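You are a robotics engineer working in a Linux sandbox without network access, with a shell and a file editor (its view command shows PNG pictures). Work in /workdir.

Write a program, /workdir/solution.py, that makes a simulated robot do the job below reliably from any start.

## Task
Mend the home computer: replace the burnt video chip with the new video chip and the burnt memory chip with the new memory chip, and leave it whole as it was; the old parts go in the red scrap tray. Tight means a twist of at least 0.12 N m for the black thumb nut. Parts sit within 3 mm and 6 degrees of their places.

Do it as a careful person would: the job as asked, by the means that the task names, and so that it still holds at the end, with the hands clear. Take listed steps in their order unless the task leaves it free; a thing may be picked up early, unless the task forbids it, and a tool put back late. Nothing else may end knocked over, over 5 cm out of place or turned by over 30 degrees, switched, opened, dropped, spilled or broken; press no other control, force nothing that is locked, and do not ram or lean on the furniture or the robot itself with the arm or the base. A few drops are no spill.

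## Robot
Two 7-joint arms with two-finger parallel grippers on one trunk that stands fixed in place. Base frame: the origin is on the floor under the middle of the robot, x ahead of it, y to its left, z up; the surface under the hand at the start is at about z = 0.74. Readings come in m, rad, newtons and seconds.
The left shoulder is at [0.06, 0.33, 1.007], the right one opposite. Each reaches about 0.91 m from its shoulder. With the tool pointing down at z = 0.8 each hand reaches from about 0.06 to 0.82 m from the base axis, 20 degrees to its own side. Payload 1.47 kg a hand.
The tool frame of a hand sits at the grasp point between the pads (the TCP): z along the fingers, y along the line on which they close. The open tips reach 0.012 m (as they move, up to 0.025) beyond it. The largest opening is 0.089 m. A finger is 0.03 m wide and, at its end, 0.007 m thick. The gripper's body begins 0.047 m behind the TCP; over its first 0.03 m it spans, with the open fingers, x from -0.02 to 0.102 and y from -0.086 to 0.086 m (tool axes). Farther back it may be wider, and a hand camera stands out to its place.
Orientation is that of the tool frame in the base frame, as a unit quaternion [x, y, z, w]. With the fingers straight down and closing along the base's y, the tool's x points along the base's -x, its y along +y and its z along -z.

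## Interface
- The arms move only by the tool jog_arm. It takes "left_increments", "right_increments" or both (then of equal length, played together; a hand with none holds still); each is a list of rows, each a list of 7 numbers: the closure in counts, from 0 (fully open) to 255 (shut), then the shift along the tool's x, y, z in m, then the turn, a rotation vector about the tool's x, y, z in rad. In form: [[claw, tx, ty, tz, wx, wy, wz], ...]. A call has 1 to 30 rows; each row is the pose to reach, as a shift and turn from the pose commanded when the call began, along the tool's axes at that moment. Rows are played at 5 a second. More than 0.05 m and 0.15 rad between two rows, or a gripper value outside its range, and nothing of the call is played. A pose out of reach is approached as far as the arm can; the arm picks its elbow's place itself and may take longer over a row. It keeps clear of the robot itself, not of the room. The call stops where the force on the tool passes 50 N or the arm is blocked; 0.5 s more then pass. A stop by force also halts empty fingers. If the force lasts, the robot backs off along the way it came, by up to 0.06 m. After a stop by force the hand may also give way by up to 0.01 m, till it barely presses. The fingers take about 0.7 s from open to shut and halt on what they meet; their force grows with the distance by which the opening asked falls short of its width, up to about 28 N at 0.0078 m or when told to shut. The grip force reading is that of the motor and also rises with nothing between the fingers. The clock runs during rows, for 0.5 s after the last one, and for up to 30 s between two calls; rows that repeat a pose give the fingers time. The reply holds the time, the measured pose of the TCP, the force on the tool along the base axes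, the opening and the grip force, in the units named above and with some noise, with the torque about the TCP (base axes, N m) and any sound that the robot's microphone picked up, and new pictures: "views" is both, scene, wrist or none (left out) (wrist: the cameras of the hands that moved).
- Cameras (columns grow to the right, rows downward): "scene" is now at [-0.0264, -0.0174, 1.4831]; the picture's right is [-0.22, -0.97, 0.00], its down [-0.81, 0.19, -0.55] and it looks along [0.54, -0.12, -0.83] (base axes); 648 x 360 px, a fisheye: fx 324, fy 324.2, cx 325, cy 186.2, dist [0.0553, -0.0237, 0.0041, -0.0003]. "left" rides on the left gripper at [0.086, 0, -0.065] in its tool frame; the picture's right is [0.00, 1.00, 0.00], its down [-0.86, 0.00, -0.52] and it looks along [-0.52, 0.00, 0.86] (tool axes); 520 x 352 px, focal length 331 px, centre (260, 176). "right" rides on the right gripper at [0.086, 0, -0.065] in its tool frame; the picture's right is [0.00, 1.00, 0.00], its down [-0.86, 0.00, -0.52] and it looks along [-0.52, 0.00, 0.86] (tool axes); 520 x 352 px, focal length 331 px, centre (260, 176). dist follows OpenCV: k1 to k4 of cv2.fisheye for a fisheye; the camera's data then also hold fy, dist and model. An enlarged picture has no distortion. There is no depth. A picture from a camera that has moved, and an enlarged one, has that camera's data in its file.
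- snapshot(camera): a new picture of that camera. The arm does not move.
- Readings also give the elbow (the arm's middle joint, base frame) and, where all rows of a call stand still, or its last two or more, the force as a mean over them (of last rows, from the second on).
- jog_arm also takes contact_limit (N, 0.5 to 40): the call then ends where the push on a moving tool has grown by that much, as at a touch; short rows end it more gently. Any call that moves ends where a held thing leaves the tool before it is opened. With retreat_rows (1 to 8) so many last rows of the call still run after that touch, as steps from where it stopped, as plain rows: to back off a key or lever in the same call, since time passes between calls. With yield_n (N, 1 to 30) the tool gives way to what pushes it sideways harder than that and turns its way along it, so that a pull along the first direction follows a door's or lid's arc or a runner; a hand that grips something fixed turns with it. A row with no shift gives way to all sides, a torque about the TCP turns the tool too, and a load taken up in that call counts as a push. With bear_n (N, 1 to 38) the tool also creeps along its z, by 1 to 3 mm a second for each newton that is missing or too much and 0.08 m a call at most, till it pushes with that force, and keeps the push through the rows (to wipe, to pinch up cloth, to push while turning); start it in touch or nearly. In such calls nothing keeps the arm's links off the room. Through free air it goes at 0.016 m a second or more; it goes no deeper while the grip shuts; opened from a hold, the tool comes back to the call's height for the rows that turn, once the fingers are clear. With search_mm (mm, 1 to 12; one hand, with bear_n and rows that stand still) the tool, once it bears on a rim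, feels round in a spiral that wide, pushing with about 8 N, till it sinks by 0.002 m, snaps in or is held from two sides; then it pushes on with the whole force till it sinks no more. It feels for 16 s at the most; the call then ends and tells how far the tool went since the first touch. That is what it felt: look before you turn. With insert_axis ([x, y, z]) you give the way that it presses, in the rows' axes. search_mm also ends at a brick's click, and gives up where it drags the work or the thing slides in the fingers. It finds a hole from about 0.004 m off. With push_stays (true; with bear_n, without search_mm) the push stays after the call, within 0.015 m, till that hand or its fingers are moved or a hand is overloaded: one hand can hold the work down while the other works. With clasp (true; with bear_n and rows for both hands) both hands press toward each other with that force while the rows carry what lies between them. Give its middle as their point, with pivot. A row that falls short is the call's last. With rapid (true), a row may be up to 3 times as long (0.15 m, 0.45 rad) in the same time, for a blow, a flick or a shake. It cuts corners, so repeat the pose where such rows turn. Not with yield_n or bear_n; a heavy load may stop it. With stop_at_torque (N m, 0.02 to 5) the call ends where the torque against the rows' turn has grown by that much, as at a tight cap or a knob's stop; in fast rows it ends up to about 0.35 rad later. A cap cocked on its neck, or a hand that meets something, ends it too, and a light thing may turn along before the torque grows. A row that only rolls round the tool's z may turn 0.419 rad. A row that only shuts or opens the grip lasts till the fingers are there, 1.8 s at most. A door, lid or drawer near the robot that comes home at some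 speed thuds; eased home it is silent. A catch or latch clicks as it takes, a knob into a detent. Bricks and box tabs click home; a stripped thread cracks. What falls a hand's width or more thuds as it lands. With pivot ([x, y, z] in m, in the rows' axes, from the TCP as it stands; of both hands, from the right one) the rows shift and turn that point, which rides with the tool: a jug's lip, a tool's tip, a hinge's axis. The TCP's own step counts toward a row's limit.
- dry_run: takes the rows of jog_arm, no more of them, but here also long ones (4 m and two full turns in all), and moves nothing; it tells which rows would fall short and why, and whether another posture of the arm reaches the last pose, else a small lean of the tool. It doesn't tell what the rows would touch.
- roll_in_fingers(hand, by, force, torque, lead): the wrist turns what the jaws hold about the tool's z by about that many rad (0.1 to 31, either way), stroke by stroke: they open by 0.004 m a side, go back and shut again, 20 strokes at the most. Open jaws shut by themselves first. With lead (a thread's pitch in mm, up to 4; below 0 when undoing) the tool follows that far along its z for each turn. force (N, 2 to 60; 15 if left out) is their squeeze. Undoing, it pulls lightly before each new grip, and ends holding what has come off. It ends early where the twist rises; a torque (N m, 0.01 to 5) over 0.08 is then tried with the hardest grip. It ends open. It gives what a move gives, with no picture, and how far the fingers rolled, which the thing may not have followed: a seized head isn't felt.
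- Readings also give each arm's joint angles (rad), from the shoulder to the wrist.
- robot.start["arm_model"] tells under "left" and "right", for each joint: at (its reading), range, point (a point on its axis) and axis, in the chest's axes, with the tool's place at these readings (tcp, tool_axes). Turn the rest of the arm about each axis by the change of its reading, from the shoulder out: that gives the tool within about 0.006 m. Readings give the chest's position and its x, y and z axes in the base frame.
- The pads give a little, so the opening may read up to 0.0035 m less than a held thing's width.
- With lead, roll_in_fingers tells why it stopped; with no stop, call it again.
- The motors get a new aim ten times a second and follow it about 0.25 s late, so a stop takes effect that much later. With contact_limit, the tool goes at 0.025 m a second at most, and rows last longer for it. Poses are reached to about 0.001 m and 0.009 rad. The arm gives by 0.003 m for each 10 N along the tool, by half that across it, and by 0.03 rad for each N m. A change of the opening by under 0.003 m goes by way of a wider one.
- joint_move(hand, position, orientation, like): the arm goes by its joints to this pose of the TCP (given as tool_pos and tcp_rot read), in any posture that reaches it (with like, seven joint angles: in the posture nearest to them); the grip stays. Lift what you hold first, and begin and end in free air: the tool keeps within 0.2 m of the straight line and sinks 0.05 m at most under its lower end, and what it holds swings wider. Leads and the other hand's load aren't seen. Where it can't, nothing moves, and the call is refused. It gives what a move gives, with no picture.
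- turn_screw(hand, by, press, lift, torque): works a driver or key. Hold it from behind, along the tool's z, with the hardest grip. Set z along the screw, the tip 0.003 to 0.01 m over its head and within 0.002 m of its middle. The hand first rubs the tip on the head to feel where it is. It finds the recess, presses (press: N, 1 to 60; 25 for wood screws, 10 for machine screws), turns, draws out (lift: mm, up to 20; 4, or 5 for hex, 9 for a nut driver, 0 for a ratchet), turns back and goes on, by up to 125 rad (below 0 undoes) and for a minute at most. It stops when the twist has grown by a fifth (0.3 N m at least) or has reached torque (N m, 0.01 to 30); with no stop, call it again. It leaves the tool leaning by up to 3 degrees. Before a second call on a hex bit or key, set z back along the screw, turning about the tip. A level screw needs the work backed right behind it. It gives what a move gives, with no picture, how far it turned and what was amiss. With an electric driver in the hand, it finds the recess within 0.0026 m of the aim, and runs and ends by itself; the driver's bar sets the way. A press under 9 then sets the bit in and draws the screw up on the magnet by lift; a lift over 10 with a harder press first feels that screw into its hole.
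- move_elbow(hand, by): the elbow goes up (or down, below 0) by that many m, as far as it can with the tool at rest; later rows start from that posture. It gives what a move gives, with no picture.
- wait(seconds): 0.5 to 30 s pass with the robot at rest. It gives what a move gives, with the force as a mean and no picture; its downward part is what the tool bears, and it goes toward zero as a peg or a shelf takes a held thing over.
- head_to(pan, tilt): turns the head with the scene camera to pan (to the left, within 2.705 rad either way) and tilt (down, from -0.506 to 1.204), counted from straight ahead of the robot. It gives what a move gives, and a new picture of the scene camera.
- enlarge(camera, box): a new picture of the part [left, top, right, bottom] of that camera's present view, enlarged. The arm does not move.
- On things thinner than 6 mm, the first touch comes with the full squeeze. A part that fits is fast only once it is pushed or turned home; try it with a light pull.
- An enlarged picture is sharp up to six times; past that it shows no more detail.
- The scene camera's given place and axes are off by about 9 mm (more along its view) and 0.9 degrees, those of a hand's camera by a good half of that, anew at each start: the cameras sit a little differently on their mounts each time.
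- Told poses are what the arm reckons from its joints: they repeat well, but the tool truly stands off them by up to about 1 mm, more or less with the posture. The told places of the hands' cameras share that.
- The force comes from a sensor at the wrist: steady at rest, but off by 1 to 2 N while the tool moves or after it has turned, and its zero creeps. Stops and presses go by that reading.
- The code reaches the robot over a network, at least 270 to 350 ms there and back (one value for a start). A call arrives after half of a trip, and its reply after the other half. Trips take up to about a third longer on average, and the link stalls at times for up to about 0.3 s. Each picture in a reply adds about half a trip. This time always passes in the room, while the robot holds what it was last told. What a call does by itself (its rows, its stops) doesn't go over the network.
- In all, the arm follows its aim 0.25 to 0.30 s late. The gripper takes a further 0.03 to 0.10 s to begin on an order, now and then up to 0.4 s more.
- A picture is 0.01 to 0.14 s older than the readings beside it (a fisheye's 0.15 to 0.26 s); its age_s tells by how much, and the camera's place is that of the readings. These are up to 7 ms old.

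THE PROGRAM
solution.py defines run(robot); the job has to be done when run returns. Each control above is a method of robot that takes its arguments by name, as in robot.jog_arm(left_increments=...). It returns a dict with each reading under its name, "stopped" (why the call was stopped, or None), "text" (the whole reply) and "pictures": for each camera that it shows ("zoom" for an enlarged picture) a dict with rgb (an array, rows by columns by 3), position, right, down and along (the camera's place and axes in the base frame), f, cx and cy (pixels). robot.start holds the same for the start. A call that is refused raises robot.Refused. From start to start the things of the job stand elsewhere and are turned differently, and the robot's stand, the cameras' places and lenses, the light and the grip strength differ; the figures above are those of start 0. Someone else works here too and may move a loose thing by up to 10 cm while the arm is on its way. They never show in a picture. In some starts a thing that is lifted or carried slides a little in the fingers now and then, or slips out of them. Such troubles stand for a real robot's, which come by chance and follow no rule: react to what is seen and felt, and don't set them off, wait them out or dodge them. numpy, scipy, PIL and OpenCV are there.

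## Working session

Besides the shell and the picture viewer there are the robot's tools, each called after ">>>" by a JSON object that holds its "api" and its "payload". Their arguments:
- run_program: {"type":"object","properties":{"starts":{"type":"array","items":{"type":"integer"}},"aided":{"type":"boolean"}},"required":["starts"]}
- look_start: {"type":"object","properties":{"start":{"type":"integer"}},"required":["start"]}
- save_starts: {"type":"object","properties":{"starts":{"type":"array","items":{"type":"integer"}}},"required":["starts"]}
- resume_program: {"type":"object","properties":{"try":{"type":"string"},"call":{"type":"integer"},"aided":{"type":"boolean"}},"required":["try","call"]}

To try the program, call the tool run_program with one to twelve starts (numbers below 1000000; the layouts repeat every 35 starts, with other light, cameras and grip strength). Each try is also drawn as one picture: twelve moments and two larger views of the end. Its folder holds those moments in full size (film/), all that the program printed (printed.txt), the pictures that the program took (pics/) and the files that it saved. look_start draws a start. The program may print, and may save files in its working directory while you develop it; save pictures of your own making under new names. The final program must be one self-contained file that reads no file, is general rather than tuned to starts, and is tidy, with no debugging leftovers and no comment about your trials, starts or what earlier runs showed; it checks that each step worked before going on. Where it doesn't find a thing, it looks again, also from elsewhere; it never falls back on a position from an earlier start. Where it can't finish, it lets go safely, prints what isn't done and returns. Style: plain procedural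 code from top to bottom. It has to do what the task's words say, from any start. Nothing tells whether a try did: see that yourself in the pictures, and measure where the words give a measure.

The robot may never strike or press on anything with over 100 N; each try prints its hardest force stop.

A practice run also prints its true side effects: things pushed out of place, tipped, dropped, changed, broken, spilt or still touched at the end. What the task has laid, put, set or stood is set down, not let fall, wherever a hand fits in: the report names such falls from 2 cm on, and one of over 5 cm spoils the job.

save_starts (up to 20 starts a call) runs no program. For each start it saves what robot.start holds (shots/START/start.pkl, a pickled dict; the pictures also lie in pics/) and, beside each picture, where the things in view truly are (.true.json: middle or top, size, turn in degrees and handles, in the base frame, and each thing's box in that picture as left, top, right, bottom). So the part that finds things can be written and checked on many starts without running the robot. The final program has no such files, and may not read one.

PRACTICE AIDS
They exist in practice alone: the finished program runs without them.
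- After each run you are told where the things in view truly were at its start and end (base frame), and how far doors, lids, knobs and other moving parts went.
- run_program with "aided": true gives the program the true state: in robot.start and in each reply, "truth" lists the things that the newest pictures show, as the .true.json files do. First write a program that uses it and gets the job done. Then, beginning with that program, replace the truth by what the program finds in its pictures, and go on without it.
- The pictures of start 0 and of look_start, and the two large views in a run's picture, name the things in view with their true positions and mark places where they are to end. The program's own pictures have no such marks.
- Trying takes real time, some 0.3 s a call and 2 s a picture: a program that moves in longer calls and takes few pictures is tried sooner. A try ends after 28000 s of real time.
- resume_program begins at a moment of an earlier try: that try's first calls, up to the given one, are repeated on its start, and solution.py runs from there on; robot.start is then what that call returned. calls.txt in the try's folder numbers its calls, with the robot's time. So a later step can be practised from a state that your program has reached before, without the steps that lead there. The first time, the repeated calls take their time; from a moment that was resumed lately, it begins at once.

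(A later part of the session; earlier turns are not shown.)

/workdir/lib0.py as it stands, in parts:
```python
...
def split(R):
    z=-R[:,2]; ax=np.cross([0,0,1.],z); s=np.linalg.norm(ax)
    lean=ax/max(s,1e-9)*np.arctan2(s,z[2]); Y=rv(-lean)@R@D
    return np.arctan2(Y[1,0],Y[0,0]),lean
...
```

View /workdir/tmp/a.png

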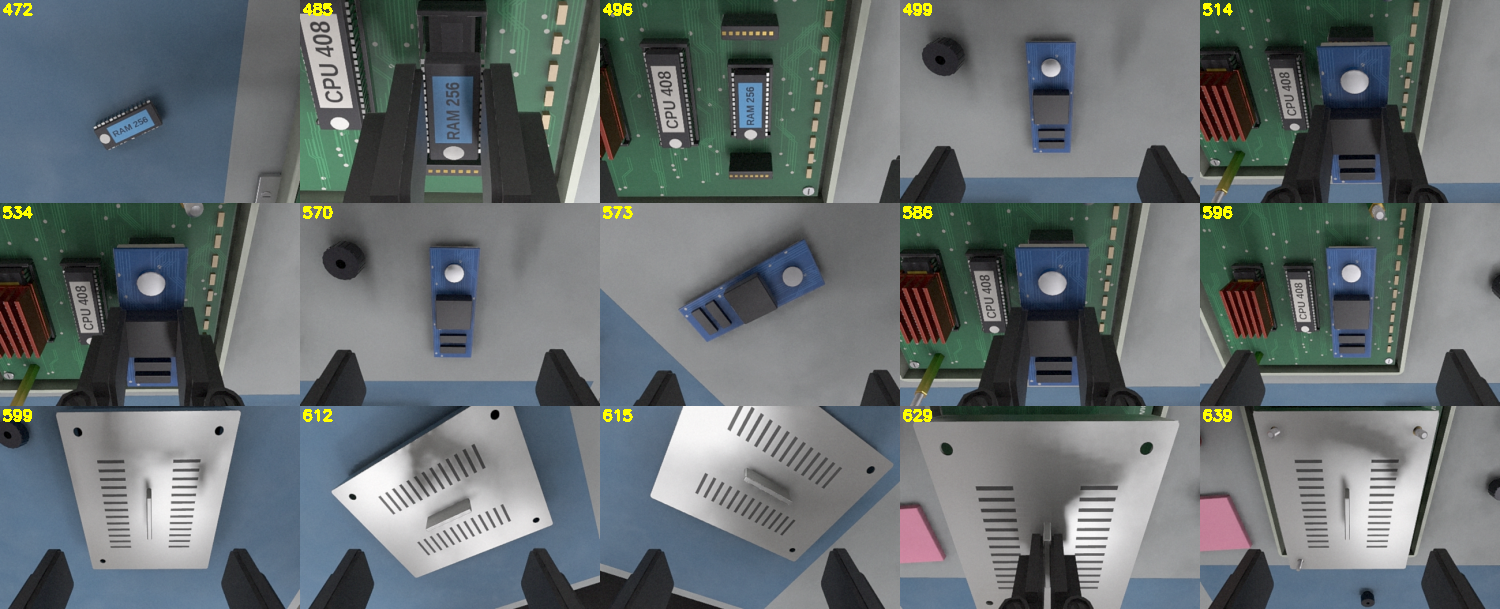

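View /workdir/tmp/b.png

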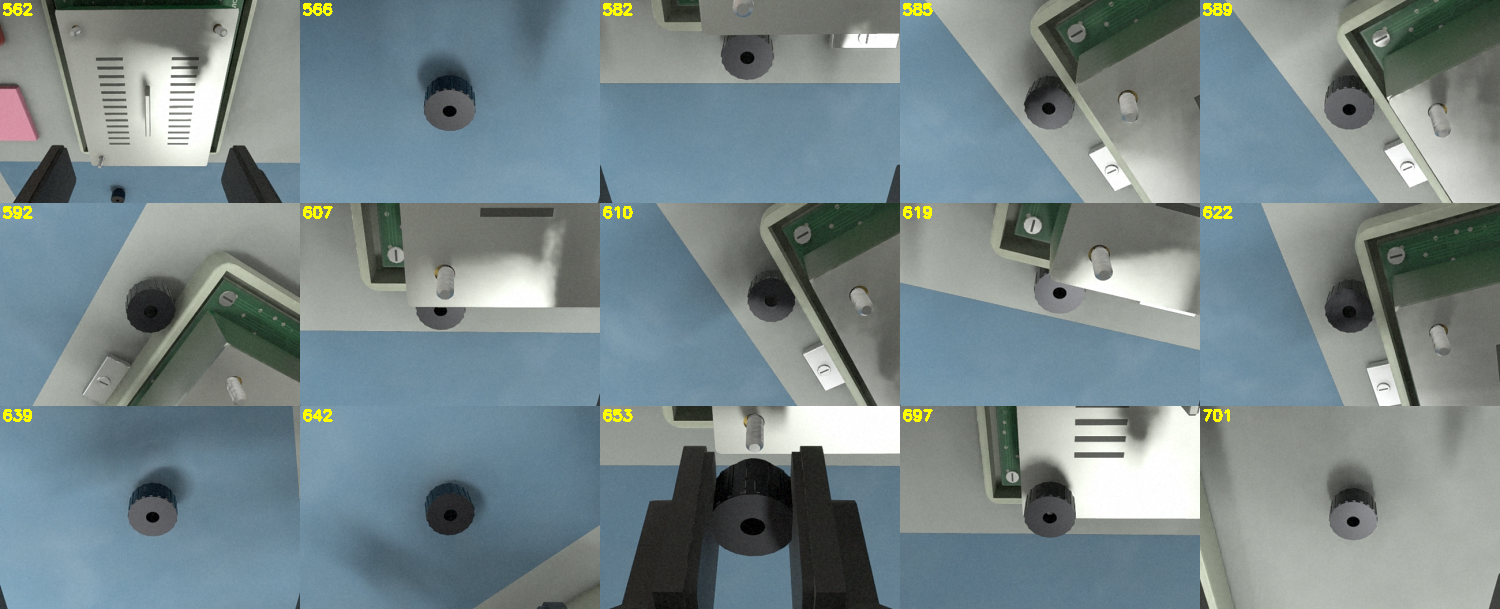

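>>> {"api": "run_program", "payload": {"starts": [246,249,252,255,258,261,264,267,270,273,276,279]}}

```text
start 246: the program ran to its end; ended at 1166 s after 562 calls; force stops 0; side effects: none; picture: runs/039_start246/film.png
truly, at the start (base frame, m): tin shield middle [0.665, 0.068, 0.777], turned -90.0 degrees; new video chip middle [0.501, 0.001, 0.745], turned -175.0 degrees; new memory chip middle [0.735, 0.258, 0.745], turned -81.0 degrees; sound chip middle [0.627, -0.046, 0.758], turned -90.0 degrees; system chip middle [0.663, -0.046, 0.758], turned -90.0 degrees; black thumb nut middle [0.713, 0.13, 0.791], turned -90.0 degrees; black thumb nut middle [0.713, 0.006, 0.791], turned -90.0 degrees; black thumb nut middle [0.617, 0.006, 0.791], turned -90.0 degrees; scrap top [0.824, -0.019, 0.744], turned 15.0 degrees; control panel middle [0.69, -0.235, 0.753], turned 0.0 degrees; panel rest middle [0.69, -0.235, 0.746], turned 0.0 degrees
truly, at the end (base frame, m): tin shield middle [0.665, 0.068, 0.777], turned -90.0 degrees; new video chip middle [0.701, 0.072, 0.758], turned -90.0 degrees; sound chip middle [0.627, -0.046, 0.758], turned -90.0 degrees; system chip middle [0.663, -0.046, 0.758], turned -90.0 degrees; black thumb nut middle [0.713, 0.13, 0.791], turned -112.0 degrees; black thumb nut middle [0.713, 0.006, 0.791], turned -25.0 degrees; black thumb nut middle [0.617, 0.006, 0.791], turned -161.0 degrees; scrap top [0.824, -0.019, 0.744], turned 15.0 degrees; yellow cloth middle [0.663, 0.605, 0.76], its own corners [[0.559, 0.648, 0.75], [0.602, 0.566, 0.741], [0.716, 0.516, 0.741], [0.685, 0.672, 0.742]], 23% lying open; arcade stick case middle [0.665, -0.48, 0.771], turned -90.0 degrees; encoder board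 middle [0.825, -0.455, 0.745], turned -90.0 degrees; folded black t-shirt middle [0.492, 0.89, 0.775], turned -89.0 degrees; stall tray middle [0.555, 0.895, 0.754], turned -90.0 degrees; folded black t-shirt middle [0.502, 0.894, 0.754], turned -91.0 degrees; ball top middle [0.885, -0.58, 0.756], turned 90.0 degrees; sticker box middle [0.815, 0.81, 0.755], turned -95.0 degrees
Both chips are replaced and the computer is shut again.

start 249: the program ran to its end; ended at 1146 s after 579 calls; force stops 0; side effects: none; picture: runs/039_start249/film.png
truly, at the start (base frame, m): tin shield middle [0.615, 0.068, 0.777], turned -90.0 degrees; new video chip middle [0.698, 0.203, 0.745], turned -132.0 degrees; new memory chip middle [0.494, 0.096, 0.745], turned -22.0 degrees; sound chip middle [0.577, -0.046, 0.758], turned -90.0 degrees; system chip middle [0.613, -0.046, 0.758], turned -90.0 degrees; black thumb nut middle [0.663, 0.13, 0.791], turned -90.0 degrees; black thumb nut middle [0.663, 0.006, 0.791], turned -90.0 degrees; black thumb nut middle [0.567, 0.006, 0.791], turned -90.0 degrees; scrap top [0.79, -0.035, 0.744], turned -90.0 degrees; control panel middle [0.64, -0.235, 0.753], turned 0.0 degrees; panel rest middle [0.64, -0.235, 0.746], turned 0.0 degrees; chip pad middle [0.79, 0.105, 0.744], turned -90.0 degrees
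truly, at the end (base frame, m): tin shield middle [0.615, 0.069, 0.777], turned -90.0 degrees; new memory chip middle [0.58, 0.074, 0.758], turned -90.0 degrees; sound chip middle [0.577, -0.046, 0.758], turned -90.0 degrees; system chip middle [0.613, -0.046, 0.758], turned -90.0 degrees; black thumb nut middle [0.663, 0.13, 0.791], turned 156.0 degrees; black thumb nut middle [0.663, 0.006, 0.791], turned -117.0 degrees; black thumb nut middle [0.567, 0.006, 0.791], turned 155.0 degrees; scrap top [0.79, -0.035, 0.744], turned -90.0 degrees; yellow cloth middle [0.613, 0.605, 0.76], its own corners [[0.509, 0.648, 0.75], [0.551, 0.566, 0.741], [0.666, 0.516, 0.741], [0.635, 0.673, 0.742]], 23% lying open; arcade stick case middle [0.615, -0.48, 0.771], turned -90.0 degrees; thumb nut middle [0.775, -0.59, 0.748], turned 90.0 degrees; thumb nut middle [0.775, -0.535, 0.748], turned 90.0 degrees; encoder board middle [0.775, -0.455, 0.745], turned -90.0 degrees; ball top middle [0.835, -0.58, 0.756], turned 90.0 degrees; lever unit middle [0.775, -0.355, 0.781], turned -90.0 degrees; folded black t-shirt middle [0.442, 0.89, 0.775], turned -89.0 degrees
Both chips are replaced and the computer is shut again.

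start 252: the program ran to its end; ended at 1209 s after 621 calls; force stops 0; side effects: none; picture: runs/039_start252/film.png
truly, at the start (base frame, m): tin shield middle [0.665, 0.018, 0.777], turned -90.0 degrees; new video chip middle [0.789, 0.132, 0.745], turned 32.0 degrees; new memory chip middle [0.6, 0.15, 0.745], turned 76.0 degrees; sound chip middle [0.627, -0.096, 0.758], turned -90.0 degrees; system chip middle [0.663, -0.096, 0.758], turned -90.0 degrees; black thumb nut middle [0.713, 0.08, 0.791], turned -90.0 degrees; black thumb nut middle [0.713, -0.044, 0.791], turned -90.0 degrees; black thumb nut middle [0.617, -0.044, 0.791], turned -90.0 degrees; scrap top [0.84, -0.085, 0.744], turned -90.0 degrees; control panel middle [0.69, -0.285, 0.753], turned 0.0 degrees; panel rest middle [0.69, -0.285, 0.746], turned 0.0 degrees
truly, at the end (base frame, m): tin shield middle [0.665, 0.019, 0.777], turned -90.0 degrees; sound chip middle [0.627, -0.096, 0.758], turned -90.0 degrees; system chip middle [0.663, -0.096, 0.758], turned -90.0 degrees; black thumb nut middle [0.713, -0.044, 0.791], turned -156.0 degrees; black thumb nut middle [0.617, -0.044, 0.791], turned 131.0 degrees; scrap top [0.84, -0.085, 0.744], turned -90.0 degrees; yellow cloth middle [0.663, 0.555, 0.76], its own corners [[0.559, 0.598, 0.75], [0.601, 0.516, 0.741], [0.716, 0.466, 0.741], [0.685, 0.623, 0.742]], 23% lying open; arcade stick case middle [0.665, -0.53, 0.771], turned -90.0 degrees; folded black t-shirt middle [0.492, 0.841, 0.775], turned -89.0 degrees; folded black t-shirt middle [0.502, 0.845, 0.754], turned -91.0 degrees; stall tray middle [0.555, 0.845, 0.754], turned -90.0 degrees; encoder board middle [0.825, -0.505, 0.745], turned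 -90.0 degrees; sticker box middle [0.815, 0.76, 0.755], turned -95.0 degrees; lever unit middle [0.825, -0.405, 0.781], turned -90.0 degrees; control panel middle [0.69, -0.285, 0.753], turned 0.0 degrees; ball top middle [0.885, -0.63, 0.756], turned 90.0 degrees
Both chips are replaced and the computer is shut again.

start 255: the program ran to its end; ended at 1226 s after 629 calls; force stops 0; side effects: none; picture: runs/039_start255/film.png
truly, at the start (base frame, m): tin shield middle [0.615, 0.018, 0.777], turned -90.0 degrees; new video chip middle [0.817, 0.023, 0.749], turned -177.0 degrees; new memory chip middle [0.771, 0.138, 0.745], turned -14.0 degrees; sound chip middle [0.577, -0.096, 0.758], turned -90.0 degrees; system chip middle [0.613, -0.096, 0.758], turned -90.0 degrees; black thumb nut middle [0.663, 0.08, 0.791], turned -90.0 degrees; black thumb nut middle [0.567, -0.044, 0.791], turned -90.0 degrees; scrap top [0.815, -0.053, 0.744], turned -179.0 degrees; control panel middle [0.64, -0.285, 0.753], turned 0.0 degrees; panel rest middle [0.64, -0.285, 0.746], turned 0.0 degrees; chip pad middle [0.771, 0.057, 0.744], turned -93.0 degrees; arcade stick case middle [0.615, -0.53, 0.771], turned -90.0 degrees
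truly, at the end (base frame, m): tin shield middle [0.616, 0.018, 0.777], turned -90.0 degrees; sound chip middle [0.577, -0.096, 0.758], turned -90.0 degrees; system chip middle [0.613, -0.096, 0.758], turned -90.0 degrees; black thumb nut middle [0.663, -0.044, 0.791], turned -90.0 degrees; black thumb nut middle [0.567, -0.044, 0.791], turned -172.0 degrees; burnt video chip middle [0.798, -0.048, 0.749], turned -143.0 degrees; scrap top [0.815, -0.053, 0.744], turned -179.0 degrees; yellow cloth middle [0.613, 0.555, 0.76], its own corners [[0.509, 0.598, 0.75], [0.551, 0.516, 0.741], [0.666, 0.466, 0.741], [0.635, 0.623, 0.742]], 23% lying open; arcade stick case middle [0.615, -0.53, 0.771], turned -90.0 degrees; thumb nut middle [0.775, -0.585, 0.748], turned 90.0 degrees; thumb nut middle [0.775, -0.64, 0.748], turned 90.0 degrees; encoder board middle [0.775, -0.505, 0.745], turned -90.0 degrees; folded black t-shirt middle [0.442, 0.84, 0.775], turned -89.0 degrees; stall tray middle [0.505, 0.845, 0.754], turned -90.0 degrees; lever unit middle [0.775, -0.405, 0.781], turned -90.0 degrees; ball top middle [0.835, -0.63, 0.756], turned 90.0 degrees
Setback: the fingers met something on their way to the heat sink
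Both chips are replaced and the computer is shut again.

start 258: the program ran to its end; ended at 1701 s after 830 calls; force stops 0; side effects: none; picture: runs/039_start258/film.png
truly, at the start (base frame, m): tin shield middle [0.615, 0.018, 0.777], turned -90.0 degrees; new video chip middle [0.709, 0.185, 0.745], turned -149.0 degrees; new memory chip middle [0.83, 0.082, 0.751], turned 12.0 degrees; sound chip middle [0.577, -0.096, 0.758], turned -90.0 degrees; system chip middle [0.613, -0.096, 0.758], turned -90.0 degrees; black thumb nut middle [0.663, 0.08, 0.791], turned -90.0 degrees; black thumb nut middle [0.663, -0.044, 0.791], turned -90.0 degrees; black thumb nut middle [0.567, -0.044, 0.791], turned -90.0 degrees; scrap top [0.784, -0.069, 0.744], turned 38.0 degrees; control panel middle [0.64, -0.285, 0.753], turned 0.0 degrees; panel rest middle [0.64, -0.285, 0.746], turned 0.0 degrees
truly, at the end (base frame, m): tin shield middle [0.615, 0.019, 0.777], turned -90.0 degrees; black thumb nut middle [0.663, 0.08, 0.791], turned -158.0 degrees; black thumb nut middle [0.567, -0.044, 0.791], turned 169.0 degrees; scrap top [0.784, -0.069, 0.744], turned 38.0 degrees; yellow cloth middle [0.613, 0.555, 0.76], its own corners [[0.509, 0.598, 0.75], [0.551, 0.516, 0.741], [0.666, 0.466, 0.741], [0.635, 0.623, 0.742]], 23% lying open; arcade stick case middle [0.615, -0.53, 0.771], turned -90.0 degrees; thumb nut middle [0.775, -0.585, 0.748], turned 90.0 degrees; thumb nut middle [0.775, -0.64, 0.748], turned 90.0 degrees; encoder board middle [0.775, -0.505, 0.745], turned -90.0 degrees; folded black t-shirt middle [0.442, 0.84, 0.775], turned -89.0 degrees; lever unit middle [0.775, -0.405, 0.781], turned -90.0 degrees; stall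 tray middle [0.505, 0.845, 0.754], turned -90.0 degrees; ball top middle [0.835, -0.63, 0.756], turned 90.0 degrees; folded black t-shirt middle [0.452, 0.845, 0.754], turned -91.0 degrees; control panel middle [0.64, -0.285, 0.753], turned 0.0 degrees; panel rest middle [0.64, -0.285, 0.746], turned 0.0 degrees
Setback: the clock board is nowhere to be seen
Both chips are replaced and the computer is shut again.

start 261: the program ran to its end; ended at 1194 s after 602 calls; force stops 0; side effects: none; picture: runs/039_start261/film.png
truly, at the start (base frame, m): tin shield middle [0.665, -0.032, 0.777], turned -90.0 degrees; new video chip middle [0.741, 0.084, 0.745], turned 152.0 degrees; new memory chip middle [0.534, 0.039, 0.745], turned -134.0 degrees; sound chip middle [0.627, -0.146, 0.758], turned -90.0 degrees; system chip middle [0.663, -0.146, 0.758], turned -90.0 degrees; black thumb nut middle [0.713, 0.03, 0.791], turned -90.0 degrees; black thumb nut middle [0.713, -0.094, 0.791], turned -90.0 degrees; black thumb nut middle [0.617, -0.094, 0.791], turned -90.0 degrees; scrap top [0.857, -0.113, 0.744], turned -16.0 degrees
truly, at the end (base frame, m): tin shield middle [0.665, -0.032, 0.777], turned -90.0 degrees; new memory chip middle [0.63, -0.026, 0.758], turned -90.0 degrees; sound chip middle [0.627, -0.146, 0.758], turned -90.0 degrees; system chip middle [0.663, -0.146, 0.758], turned -90.0 degrees; black thumb nut middle [0.713, -0.094, 0.791], turned 176.0 degrees; black thumb nut middle [0.617, -0.094, 0.791], turned 124.0 degrees; scrap top [0.858, -0.112, 0.744], turned -16.0 degrees; arcade stick case middle [0.665, -0.58, 0.771], turned -90.0 degrees; yellow cloth middle [0.663, 0.505, 0.76], its own corners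 [[0.559, 0.548, 0.75], [0.601, 0.466, 0.741], [0.716, 0.416, 0.741], [0.685, 0.573, 0.742]], 23% lying open; folded black t-shirt middle [0.492, 0.791, 0.775], turned -89.0 degrees; stall tray middle [0.555, 0.795, 0.754], turned -90.0 degrees; folded black t-shirt middle [0.502, 0.795, 0.754], turned -91.0 degrees; encoder board middle [0.825, -0.555, 0.745], turned -90.0 degrees; control panel middle [0.69, -0.335, 0.753], turned 0.0 degrees; sticker box middle [0.815, 0.71, 0.755], turned -95.0 degrees; panel rest middle [0.69, -0.335, 0.746], turned 0.0 degrees
Setback: the clock board slipped out of the fingers
Both chips are replaced and the computer is shut again.

start 264: the program ran to its end; ended at 234 s after 118 calls; force stops 0; side effects: none; picture: runs/039_start264/film.png
truly, at the start (base frame, m): tin shield middle [0.615, -0.082, 0.777], turned -90.0 degrees; new video chip middle [0.859, -0.006, 0.745], turned 95.0 degrees; new memory chip middle [0.69, 0.045, 0.745], turned 1.0 degrees; sound chip middle [0.577, -0.196, 0.758], turned -90.0 degrees; system chip middle [0.613, -0.196, 0.758], turned -90.0 degrees; black thumb nut middle [0.663, -0.02, 0.791], turned -90.0 degrees; black thumb nut middle [0.663, -0.144, 0.791], turned -90.0 degrees; black thumb nut middle [0.567, -0.144, 0.791], turned -90.0 degrees; scrap top [0.79, -0.185, 0.744], turned -90.0 degrees; control panel middle [0.64, -0.385, 0.753], turned 0.0 degrees
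truly, at the end (base frame, m): tin shield middle [0.615, -0.082, 0.777], turned -90.0 degrees; sound chip middle [0.577, -0.196, 0.758], turned -90.0 degrees; system chip middle [0.613, -0.196, 0.758], turned -90.0 degrees; black thumb nut middle [0.663, -0.02, 0.791], turned -90.0 degrees; black thumb nut middle [0.663, -0.144, 0.791], turned -90.0 degrees; black thumb nut middle [0.567, -0.144, 0.791], turned -90.0 degrees; scrap top [0.79, -0.185, 0.744], turned -90.0 degrees; arcade stick case middle [0.615, -0.63, 0.771], turned -90.0 degrees; yellow cloth middle [0.613, 0.455, 0.76], its own corners [[0.509, 0.498, 0.75], [0.551, 0.416, 0.741], [0.666, 0.366, 0.741], [0.635, 0.523, 0.742]], 23% lying open; folded black t-shirt middle [0.442, 0.74, 0.775], turned -89.0 degrees; stall tray middle [0.505, 0.745, 0.754], turned -90.0 degrees; folded black t-shirt middle [0.452, 0.745, 0.754], turned -91.0 degrees; control panel middle [0.64, -0.385, 0.753], turned 0.0 degrees; sticker box middle [0.765, 0.66, 0.755], turned -95.0 degrees; panel rest middle [0.64, -0.385, 0.746], turned 0.0 degrees; encoder board middle [0.775, -0.605, 0.745], turned -90.0 degrees
Setback: the fingers met something on their way to the far left nut
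Setback: the fingers met something on their way to the far left nut
Setback: the fingers met something on their way to the far left nut
Setback: the fingers met something on their way to the far left nut
Setback: the fingers met something on their way to the far left nut
Setback: the fingers met something on their way to the far left nut
Setback: the fingers met something on their way to the far left nut
Setback: the fingers met something on their way to the far left nut
Not done: take off the far left nut
Not done: take off the far right nut
Not done: take off the near nut
Not done: take off the shield
Not done: take off the heat sink
Not done: scrap the burnt video chip
Not done: fit the new video chip
Not done: fit the heat sink
Not done: take off the clock board
Not done: scrap the burnt memory chip
Not done: fit the new memory chip
Not done: fit the clock board
Not done: fit the shield
Not done: fit the far left nut
Not done: fit the far right nut
Not done: fit the near nut

start 267: the program ran to its end; ended at 1252 s after 622 calls; force stops 0; side effects: none; picture: runs/039_start267/film.png
truly, at the start (base frame, m): tin shield middle [0.665, 0.118, 0.777], turned -90.0 degrees; new video chip middle [0.723, 0.271, 0.745], turned -19.0 degrees; new memory chip middle [0.817, 0.256, 0.745], turned 161.0 degrees; sound chip middle [0.627, 0.004, 0.758], turned -90.0 degrees; system chip middle [0.663, 0.004, 0.758], turned -90.0 degrees; black thumb nut middle [0.713, 0.18, 0.791], turned -90.0 degrees; black thumb nut middle [0.713, 0.056, 0.791], turned -90.0 degrees; black thumb nut middle [0.617, 0.056, 0.791], turned -90.0 degrees; scrap top [0.84, 0.015, 0.744], turned -90.0 degrees
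truly, at the end (base frame, m): tin shield middle [0.666, 0.118, 0.777], turned -90.0 degrees; sound chip middle [0.627, 0.004, 0.758], turned -90.0 degrees; system chip middle [0.663, 0.004, 0.758], turned -90.0 degrees; black thumb nut middle [0.713, 0.056, 0.791], turned -90.0 degrees; black thumb nut middle [0.617, 0.056, 0.791], turned -177.0 degrees; scrap top [0.84, 0.015, 0.744], turned -90.0 degrees; yellow cloth middle [0.663, 0.655, 0.76], its own corners [[0.559, 0.698, 0.75], [0.602, 0.616, 0.741], [0.716, 0.566, 0.741], [0.685, 0.722, 0.742]], 23% lying open; arcade stick case middle [0.665, -0.43, 0.771], turned -90.0 degrees; encoder board middle [0.825, -0.405, 0.745], turned -90.0 degrees; ball top middle [0.885, -0.53, 0.756], turned 90.0 degrees; folded black t-shirt middle [0.492, 0.94, 0.775], turned -89.0 degrees; stall tray middle [0.555, 0.945, 0.754], turned -90.0 degrees; folded black t-shirt middle [0.502, 0.944, 0.754], turned -91.0 degrees; lever unit middle [0.825, -0.305, 0.781], turned -90.0 degrees; sticker box middle [0.815, 0.86, 0.755], turned -95.0 degrees
Both chips are replaced and the computer is shut again.

start 270: the program ran to its end; ended at 1174 s after 587 calls; force stops 0; side effects: none; picture: runs/039_start270/film.png
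truly, at the start (base frame, m): tin shield middle [0.565, -0.032, 0.777], turned -90.0 degrees; new video chip middle [0.65, 0.186, 0.745], turned -22.0 degrees; new memory chip middle [0.72, 0.083, 0.745], turned 11.0 degrees; sound chip middle [0.527, -0.146, 0.758], turned -90.0 degrees; system chip middle [0.563, -0.146, 0.758], turned -90.0 degrees; black thumb nut middle [0.613, 0.03, 0.791], turned -90.0 degrees; black thumb nut middle [0.613, -0.094, 0.791], turned -90.0 degrees; black thumb nut middle [0.517, -0.094, 0.791], turned -90.0 degrees; scrap top [0.724, -0.153, 0.744], turned -48.0 degrees; control panel middle [0.59, -0.335, 0.753], turned 0.0 degrees; panel rest middle [0.59, -0.335, 0.746], turned 0.0 degrees; dust washer middle [0.76, -0.375, 0.751], turned 90.0 degrees; lever unit middle [0.725, -0.455, 0.781], turned -90.0 degrees; red scrap tray middle [0.724, -0.153, 0.751], turned -48.0 degrees; washer stand middle [0.76, -0.375, 0.747], turned 90.0 degrees; arcade stick case middle [0.565, -0.58, 0.771], turned -90.0 degrees
truly, at the end (base frame, m): tin shield middle [0.566, -0.031, 0.777], turned -90.0 degrees; sound chip middle [0.527, -0.146, 0.758], turned -90.0 degrees; system chip middle [0.563, -0.146, 0.758], turned -90.0 degrees; black thumb nut middle [0.613, -0.094, 0.791], turned -15.0 degrees; black thumb nut middle [0.517, -0.094, 0.791], turned 63.0 degrees; burnt video chip middle [0.707, -0.132, 0.749], turned -120.0 degrees; scrap top [0.724, -0.153, 0.744], turned -48.0 degrees; arcade stick case middle [0.565, -0.58, 0.771], turned -90.0 degrees; yellow cloth middle [0.563, 0.505, 0.76], its own corners [[0.459, 0.548, 0.75], [0.501, 0.466, 0.741], [0.616, 0.416, 0.741], [0.585, 0.573, 0.742]], 23% lying open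; encoder board middle [0.725, -0.555, 0.745], turned -90.0 degrees; thumb nut middle [0.725, -0.635, 0.748], turned 90.0 degrees; thumb nut middle [0.725, -0.69, 0.748], turned 90.0 degrees; lever unit middle [0.725, -0.455, 0.781], turned -90.0 degrees; sticker box middle [0.715, 0.71, 0.755], turned -95.0 degrees; shaft sleeve middle [0.78, -0.61, 0.759], turned 90.0 degrees; ball top middle [0.785, -0.68, 0.756], turned 90.0 degrees
Both chips are replaced and the computer is shut again.

start 273: the program ran to its end; ended at 1423 s after 690 calls; force stops 0; side effects: none; picture: runs/039_start273/film.png
truly, at the start (base frame, m): tin shield middle [0.665, 0.068, 0.777], turned -90.0 degrees; new video chip middle [0.798, 0.199, 0.745], turned 144.0 degrees; new memory chip middle [0.804, 0.306, 0.745], turned 67.0 degrees; sound chip middle [0.627, -0.046, 0.758], turned -90.0 degrees; system chip middle [0.663, -0.046, 0.758], turned -90.0 degrees; black thumb nut middle [0.713, 0.13, 0.791], turned -90.0 degrees; black thumb nut middle [0.713, 0.006, 0.791], turned -90.0 degrees; black thumb nut middle [0.617, 0.006, 0.791], turned -90.0 degrees; scrap top [0.858, -0.023, 0.744], turned 74.0 degrees; control panel middle [0.69, -0.235, 0.753], turned 0.0 degrees; panel rest middle [0.69, -0.235, 0.746], turned 0.0 degrees
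truly, at the end (base frame, m): tin shield middle [0.666, 0.068, 0.777], turned -90.0 degrees; sound chip middle [0.627, -0.046, 0.758], turned -90.0 degrees; system chip middle [0.663, -0.046, 0.758], turned -90.0 degrees; black thumb nut middle [0.713, 0.006, 0.791], turned -27.0 degrees; black thumb nut middle [0.617, 0.006, 0.791], turned -101.0 degrees; scrap top [0.858, -0.023, 0.744], turned 74.0 degrees; yellow cloth middle [0.663, 0.605, 0.76], its own corners [[0.559, 0.648, 0.75], [0.601, 0.566, 0.741], [0.716, 0.516, 0.741], [0.685, 0.673, 0.742]], 23% lying open; arcade stick case middle [0.665, -0.48, 0.771], turned -90.0 degrees; encoder board middle [0.825, -0.455, 0.745], turned -90.0 degrees; folded black t-shirt middle [0.492, 0.891, 0.775], turned -89.0 degrees; stall tray middle [0.555, 0.895, 0.754], turned -90.0 degrees; folded black t-shirt middle [0.502, 0.895, 0.754], turned -91.0 degrees; ball top middle [0.885, -0.58, 0.756], turned 90.0 degrees; sticker box middle [0.815, 0.81, 0.755], turned -95.0 degrees; lever unit middle [0.825, -0.355, 0.781], turned -90.0 degrees; control panel middle [0.69, -0.235, 0.753], turned 0.0 degrees
Setback: the burnt video chip slipped out of the fingers
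Both chips are replaced and the computer is shut again.

start 276: the program ran to its end; ended at 1254 s after 604 calls; force stops 0; side effects: none; picture: runs/039_start276/film.png
truly, at the start (base frame, m): tin shield middle [0.565, 0.018, 0.777], turned -90.0 degrees; new video chip middle [0.784, 0.012, 0.745], turned -147.0 degrees; new memory chip middle [0.57, 0.178, 0.745], turned -64.0 degrees; sound chip middle [0.527, -0.096, 0.758], turned -90.0 degrees; system chip middle [0.563, -0.096, 0.758], turned -90.0 degrees; black thumb nut middle [0.613, 0.08, 0.791], turned -90.0 degrees; black thumb nut middle [0.613, -0.044, 0.791], turned -90.0 degrees; black thumb nut middle [0.517, -0.044, 0.791], turned -90.0 degrees; scrap top [0.74, -0.085, 0.744], turned -90.0 degrees; control panel middle [0.59, -0.285, 0.753], turned 0.0 degrees; panel rest middle [0.59, -0.285, 0.746], turned 0.0 degrees; arcade stick case middle [0.565, -0.53, 0.771], turned -90.0 degrees; red scrap tray middle [0.74, -0.085, 0.751], turned -90.0 degrees
truly, at the end (base frame, m): tin shield middle [0.566, 0.018, 0.777], turned -90.0 degrees; sound chip middle [0.527, -0.096, 0.758], turned -90.0 degrees; system chip middle [0.563, -0.096, 0.758], turned -90.0 degrees; black thumb nut middle [0.613, -0.044, 0.791], turned -146.0 degrees; black thumb nut middle [0.517, -0.044, 0.791], turned 163.0 degrees; burnt video chip middle [0.739, -0.104, 0.749], turned -120.0 degrees; scrap top [0.74, -0.086, 0.744], turned -90.0 degrees; yellow cloth middle [0.563, 0.555, 0.76], its own corners [[0.459, 0.598, 0.75], [0.501, 0.516, 0.741], [0.616, 0.466, 0.741], [0.585, 0.623, 0.742]], 23% lying open; arcade stick case middle [0.565, -0.53, 0.771], turned -90.0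 degrees; thumb nut middle [0.725, -0.585, 0.748], turned 90.0 degrees; thumb nut middle [0.725, -0.64, 0.748], turned 90.0 degrees; encoder board middle [0.725, -0.505, 0.745], turned -90.0 degrees; shaft sleeve middle [0.78, -0.56, 0.759], turned 90.0 degrees; ball top middle [0.785, -0.63, 0.756], turned 90.0 degrees; lever unit middle [0.725, -0.405, 0.781], turned -90.0 degrees; sticker box middle [0.715, 0.76, 0.755], turned -95.0 degrees
Both chips are replaced and the computer is shut again.

start 279: the program ran to its end; ended at 1476 s after 749 calls; force stops 0; side effects: none; picture: runs/039_start279/film.png
truly, at the start (base frame, m): tin shield middle [0.565, 0.068, 0.777], turned -90.0 degrees; new video chip middle [0.811, 0.08, 0.745], turned 68.0 degrees; new memory chip middle [0.667, 0.169, 0.745], turned 72.0 degrees; sound chip middle [0.527, -0.046, 0.758], turned -90.0 degrees; system chip middle [0.563, -0.046, 0.758], turned -90.0 degrees; black thumb nut middle [0.613, 0.13, 0.791], turned -90.0 degrees; black thumb nut middle [0.613, 0.006, 0.791], turned -90.0 degrees; black thumb nut middle [0.517, 0.006, 0.791], turned -90.0 degrees; scrap top [0.722, -0.041, 0.744], turned 75.0 degrees; control panel middle [0.59, -0.235, 0.753], turned 0.0 degrees; panel rest middle [0.59, -0.235, 0.746], turned 0.0 degrees
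truly, at the end (base frame, m): tin shield middle [0.566, 0.069, 0.777], turned -90.0 degrees; sound chip middle [0.527, -0.046, 0.758], turned -90.0 degrees; system chip middle [0.563, -0.046, 0.758], turned -90.0 degrees; black thumb nut middle [0.613, 0.006, 0.791], turned -115.0 degrees; black thumb nut middle [0.517, 0.006, 0.791], turned -153.0 degrees; burnt video chip middle [0.715, -0.06, 0.749], turned -105.0 degrees; scrap top [0.722, -0.041, 0.744], turned 75.0 degrees; yellow cloth middle [0.563, 0.605, 0.76], its own corners [[0.459, 0.648, 0.75], [0.501, 0.566, 0.741], [0.616, 0.516, 0.741], [0.585, 0.673, 0.742]], 23% lying open; arcade stick case middle [0.565, -0.48, 0.771], turned -90.0 degrees; thumb nut middle [0.725, -0.59, 0.748], turned 90.0 degrees; thumb nut middle [0.725, -0.535, 0.748], turned 90.0 degrees; encoder board middle [0.725, -0.455, 0.745], turned -90.0 degrees; ball top middle [0.785, -0.58, 0.756], turned 90.0 degrees; lever unit middle [0.725, -0.355, 0.781], turned -90.0 degrees; stall tray middle [0.455, 0.895, 0.754], turned -90.0 degrees; folded black t-shirt middle [0.392, 0.89, 0.775], turned -89.0 degrees
Setback: the shield slipped out of the fingers
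Setback: the new memory chip slipped out of the fingers
Both chips are replaced and the computer is shut again.
```

```bash
cd /workdir; awk '{printf "%s:%s:%s ", $1,$2,substr($4,1,4)}' runs/039_start264/calls.txt; echo; cat > tmp/s2.py <<'E'
import sys,glob,cv2,numpy as np,json
d=sys.argv[1]; a,b=int(sys.argv[2]),int(sys.argv[3])
fs=sorted(glob.glob(f'runs/{d}/pics/*.png'),key=lambda f:int(f.split('/')[-1].split('_')[0]))
fs=[f for f in fs if a<=int(f.split('/')[-1].split('_')[0])<=b][:30]
ims=[]
for f in fs:
    im=cv2.resize((255*(cv2.imread(f)/255.)**.75).astype('u1'),(300,203),interpolation=cv2.INTER_AREA); cv2.putText(im,f.split('/')[-1][:-4],(2,14),0,0.5,(0,255,255),2); ims.append(im)
ims+=[0*ims[0]]*(-len(ims)%5)
cv2.imwrite(sys.argv[4],np.vstack([np.hstack(ims[i:i+5]) for i in range(0,len(ims),5)]))
E
python3 tmp/s2.py 039_start264 1 100 tmp/a.png; cat build.sh; ./build.sh
```

```text
1:3.1:jog_ 2:7.0:jog_ 3:10.1:join 4:11.5:head 5:13.1:wait 6:13.5:enla 7:14.0:enla 8:14.6:enla 9:25.7:jog_ 10:27.1:wait 11:27.5:snap 12:31.1:jog_ 13:33.7:jog_ 14:35.0:jog_ 15:36.8:jog_ 16:38.1:wait 17:38.5:snap 18:42.5:jog_ 19:43.9:wait 20:44.3:snap 21:48.6:jog_ 22:50.0:wait 23:50.4:snap 24:54.5:jog_ 25:55.9:wait 26:56.3:snap 27:63.8:jog_ 28:67.2:jog_ 29:68.7:wait 30:69.1:snap 31:72.5:jog_ 32:75.0:jog_ 33:76.2:jog_ 34:78.0:jog_ 35:79.4:wait 36:79.8:snap 37:82.4:jog_ 38:83.8:wait 39:84.3:snap 40:88.2:jog_ 41:89.6:wait 42:90.0:snap 43:95.5:jog_ 44:96.9:wait 45:97.2:snap 46:119.0:jog_ 47:120.2:jog_ 48:122.0:jog_ 49:123.4:jog_ 50:124.9:jog_ 51:126.2:jog_ 52:127.9:jog_ 53:129.2:wait 54:129.6:enla 55:132.6:jog_ 56:133.7:jog_ 57:135.4:jog_ 58:136.9:jog_ 59:138.4:jog_ 60:139.5:jog_ 61:141.2:jog_ 62:142.7:wait 63:143.1:enla 64:146.9:jog_ 65:148.3:wait 66:148.7:enla 67:154.2:jog_ 68:155.4:jog_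 69:157.1:jog_ 70:158.6:jog_ 71:160.0:jog_ 72:161.3:jog_ 73:163.1:jog_ 74:164.5:wait 75:165.0:enla 76:168.2:jog_ 77:169.3:jog_ 78:171.1:jog_ 79:172.5:jog_ 80:173.9:jog_ 81:175.1:jog_ 82:176.8:jog_ 83:178.2:wait 84:178.6:enla 85:181.7:jog_ 86:182.8:jog_ 87:184.6:jog_ 88:185.9:jog_ 89:187.5:jog_ 90:188.9:jog_ 91:190.6:jog_ 92:192.0:wait 93:192.3:enla 94:195.4:jog_ 95:196.5:jog_ 96:198.2:jog_ 97:199.6:jog_ 98:201.0:jog_ 99:202.2:jog_ 100:203.8:jog_ 101:205.2:wait 102:205.6:enla 103:208.6:jog_ 104:209.7:jog_ 105:211.4:jog_ 106:212.8:jog_ 107:214.3:jog_ 108:215.6:jog_ 109:217.3:jog_ 110:218.8:wait 111:219.1:enla 112:222.1:jog_ 113:223.3:jog_ 114:225.0:jog_ 115:226.5:jog_ 116:227.9:jog_ 117:229.9:jog_ 118:234.2:jog_ 
#!/bin/bash
# build.sh [final | extra dev file]
cd /workdir
python3 -c "import glob;open('tmp/core.py','w').write('\n\n\n'.join(open(f).read().strip('\n') for f in sorted(glob.glob('src/*.py')))+'\n')" 
if [ "$1" = final ]; then cp tmp/core.py solution.py; else cat tmp/core.py dev_tail.py $1 > solution.py; fi
python3 -c "import ast;ast.parse(open('solution.py').read())" && wc -l solution.py
2031 solution.py
```

View /workdir/tmp/a.png

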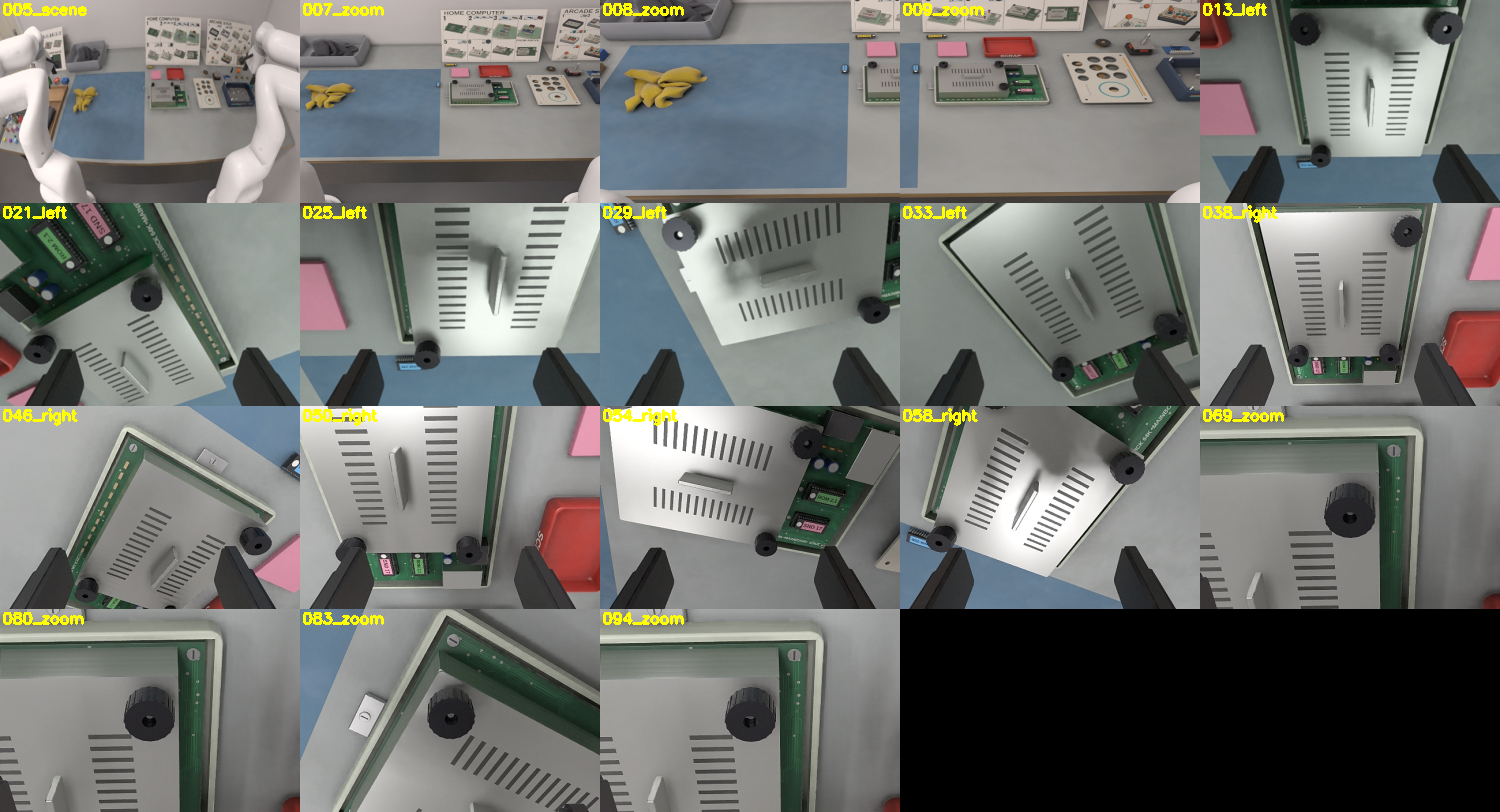

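>>> {"api": "run_program", "payload": {"starts": [264], "aided": true}}

```text
start 264: the program ran to its end; ended at 230 s after 115 calls; force stops 0; side effects: none; picture: runs/040_start264/film.png
truly, at the start (base frame, m): tin shield middle [0.615, -0.082, 0.777], turned -90.0 degrees; new video chip middle [0.859, -0.006, 0.745], turned 95.0 degrees; new memory chip middle [0.69, 0.045, 0.745], turned 1.0 degrees; sound chip middle [0.577, -0.196, 0.758], turned -90.0 degrees; system chip middle [0.613, -0.196, 0.758], turned -90.0 degrees; black thumb nut middle [0.663, -0.02, 0.791], turned -90.0 degrees; black thumb nut middle [0.663, -0.144, 0.791], turned -90.0 degrees; black thumb nut middle [0.567, -0.144, 0.791], turned -90.0 degrees; scrap top [0.79, -0.185, 0.744], turned -90.0 degrees; control panel middle [0.64, -0.385, 0.753], turned 0.0 degrees
truly, at the end (base frame, m): tin shield middle [0.615, -0.082, 0.777], turned -90.0 degrees; sound chip middle [0.577, -0.196, 0.758], turned -90.0 degrees; system chip middle [0.613, -0.196, 0.758], turned -90.0 degrees; black thumb nut middle [0.663, -0.02, 0.791], turned -90.0 degrees; black thumb nut middle [0.663, -0.144, 0.791], turned -90.0 degrees; black thumb nut middle [0.567, -0.144, 0.791], turned -90.0 degrees; scrap top [0.79, -0.185, 0.744], turned -90.0 degrees; arcade stick case middle [0.615, -0.63, 0.771], turned -90.0 degrees; yellow cloth middle [0.613, 0.455, 0.76], its own corners [[0.509, 0.498, 0.75], [0.551, 0.416, 0.741], [0.666, 0.366, 0.741], [0.635, 0.523, 0.742]], 23% lying open; folded black t-shirt middle [0.442, 0.74, 0.775], turned -89.0 degrees; stall tray middle [0.505, 0.745, 0.754], turned -90.0 degrees; folded black t-shirt middle [0.452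, 0.745, 0.754], turned -91.0 degrees; control panel middle [0.64, -0.385, 0.753], turned 0.0 degrees; sticker box middle [0.765, 0.66, 0.755], turned -95.0 degrees; panel rest middle [0.64, -0.385, 0.746], turned 0.0 degrees; encoder board middle [0.775, -0.605, 0.745], turned -90.0 degrees
128 Setback: the fingers met something on their way to the far left nut
230 Not done: take off the far left nut
```

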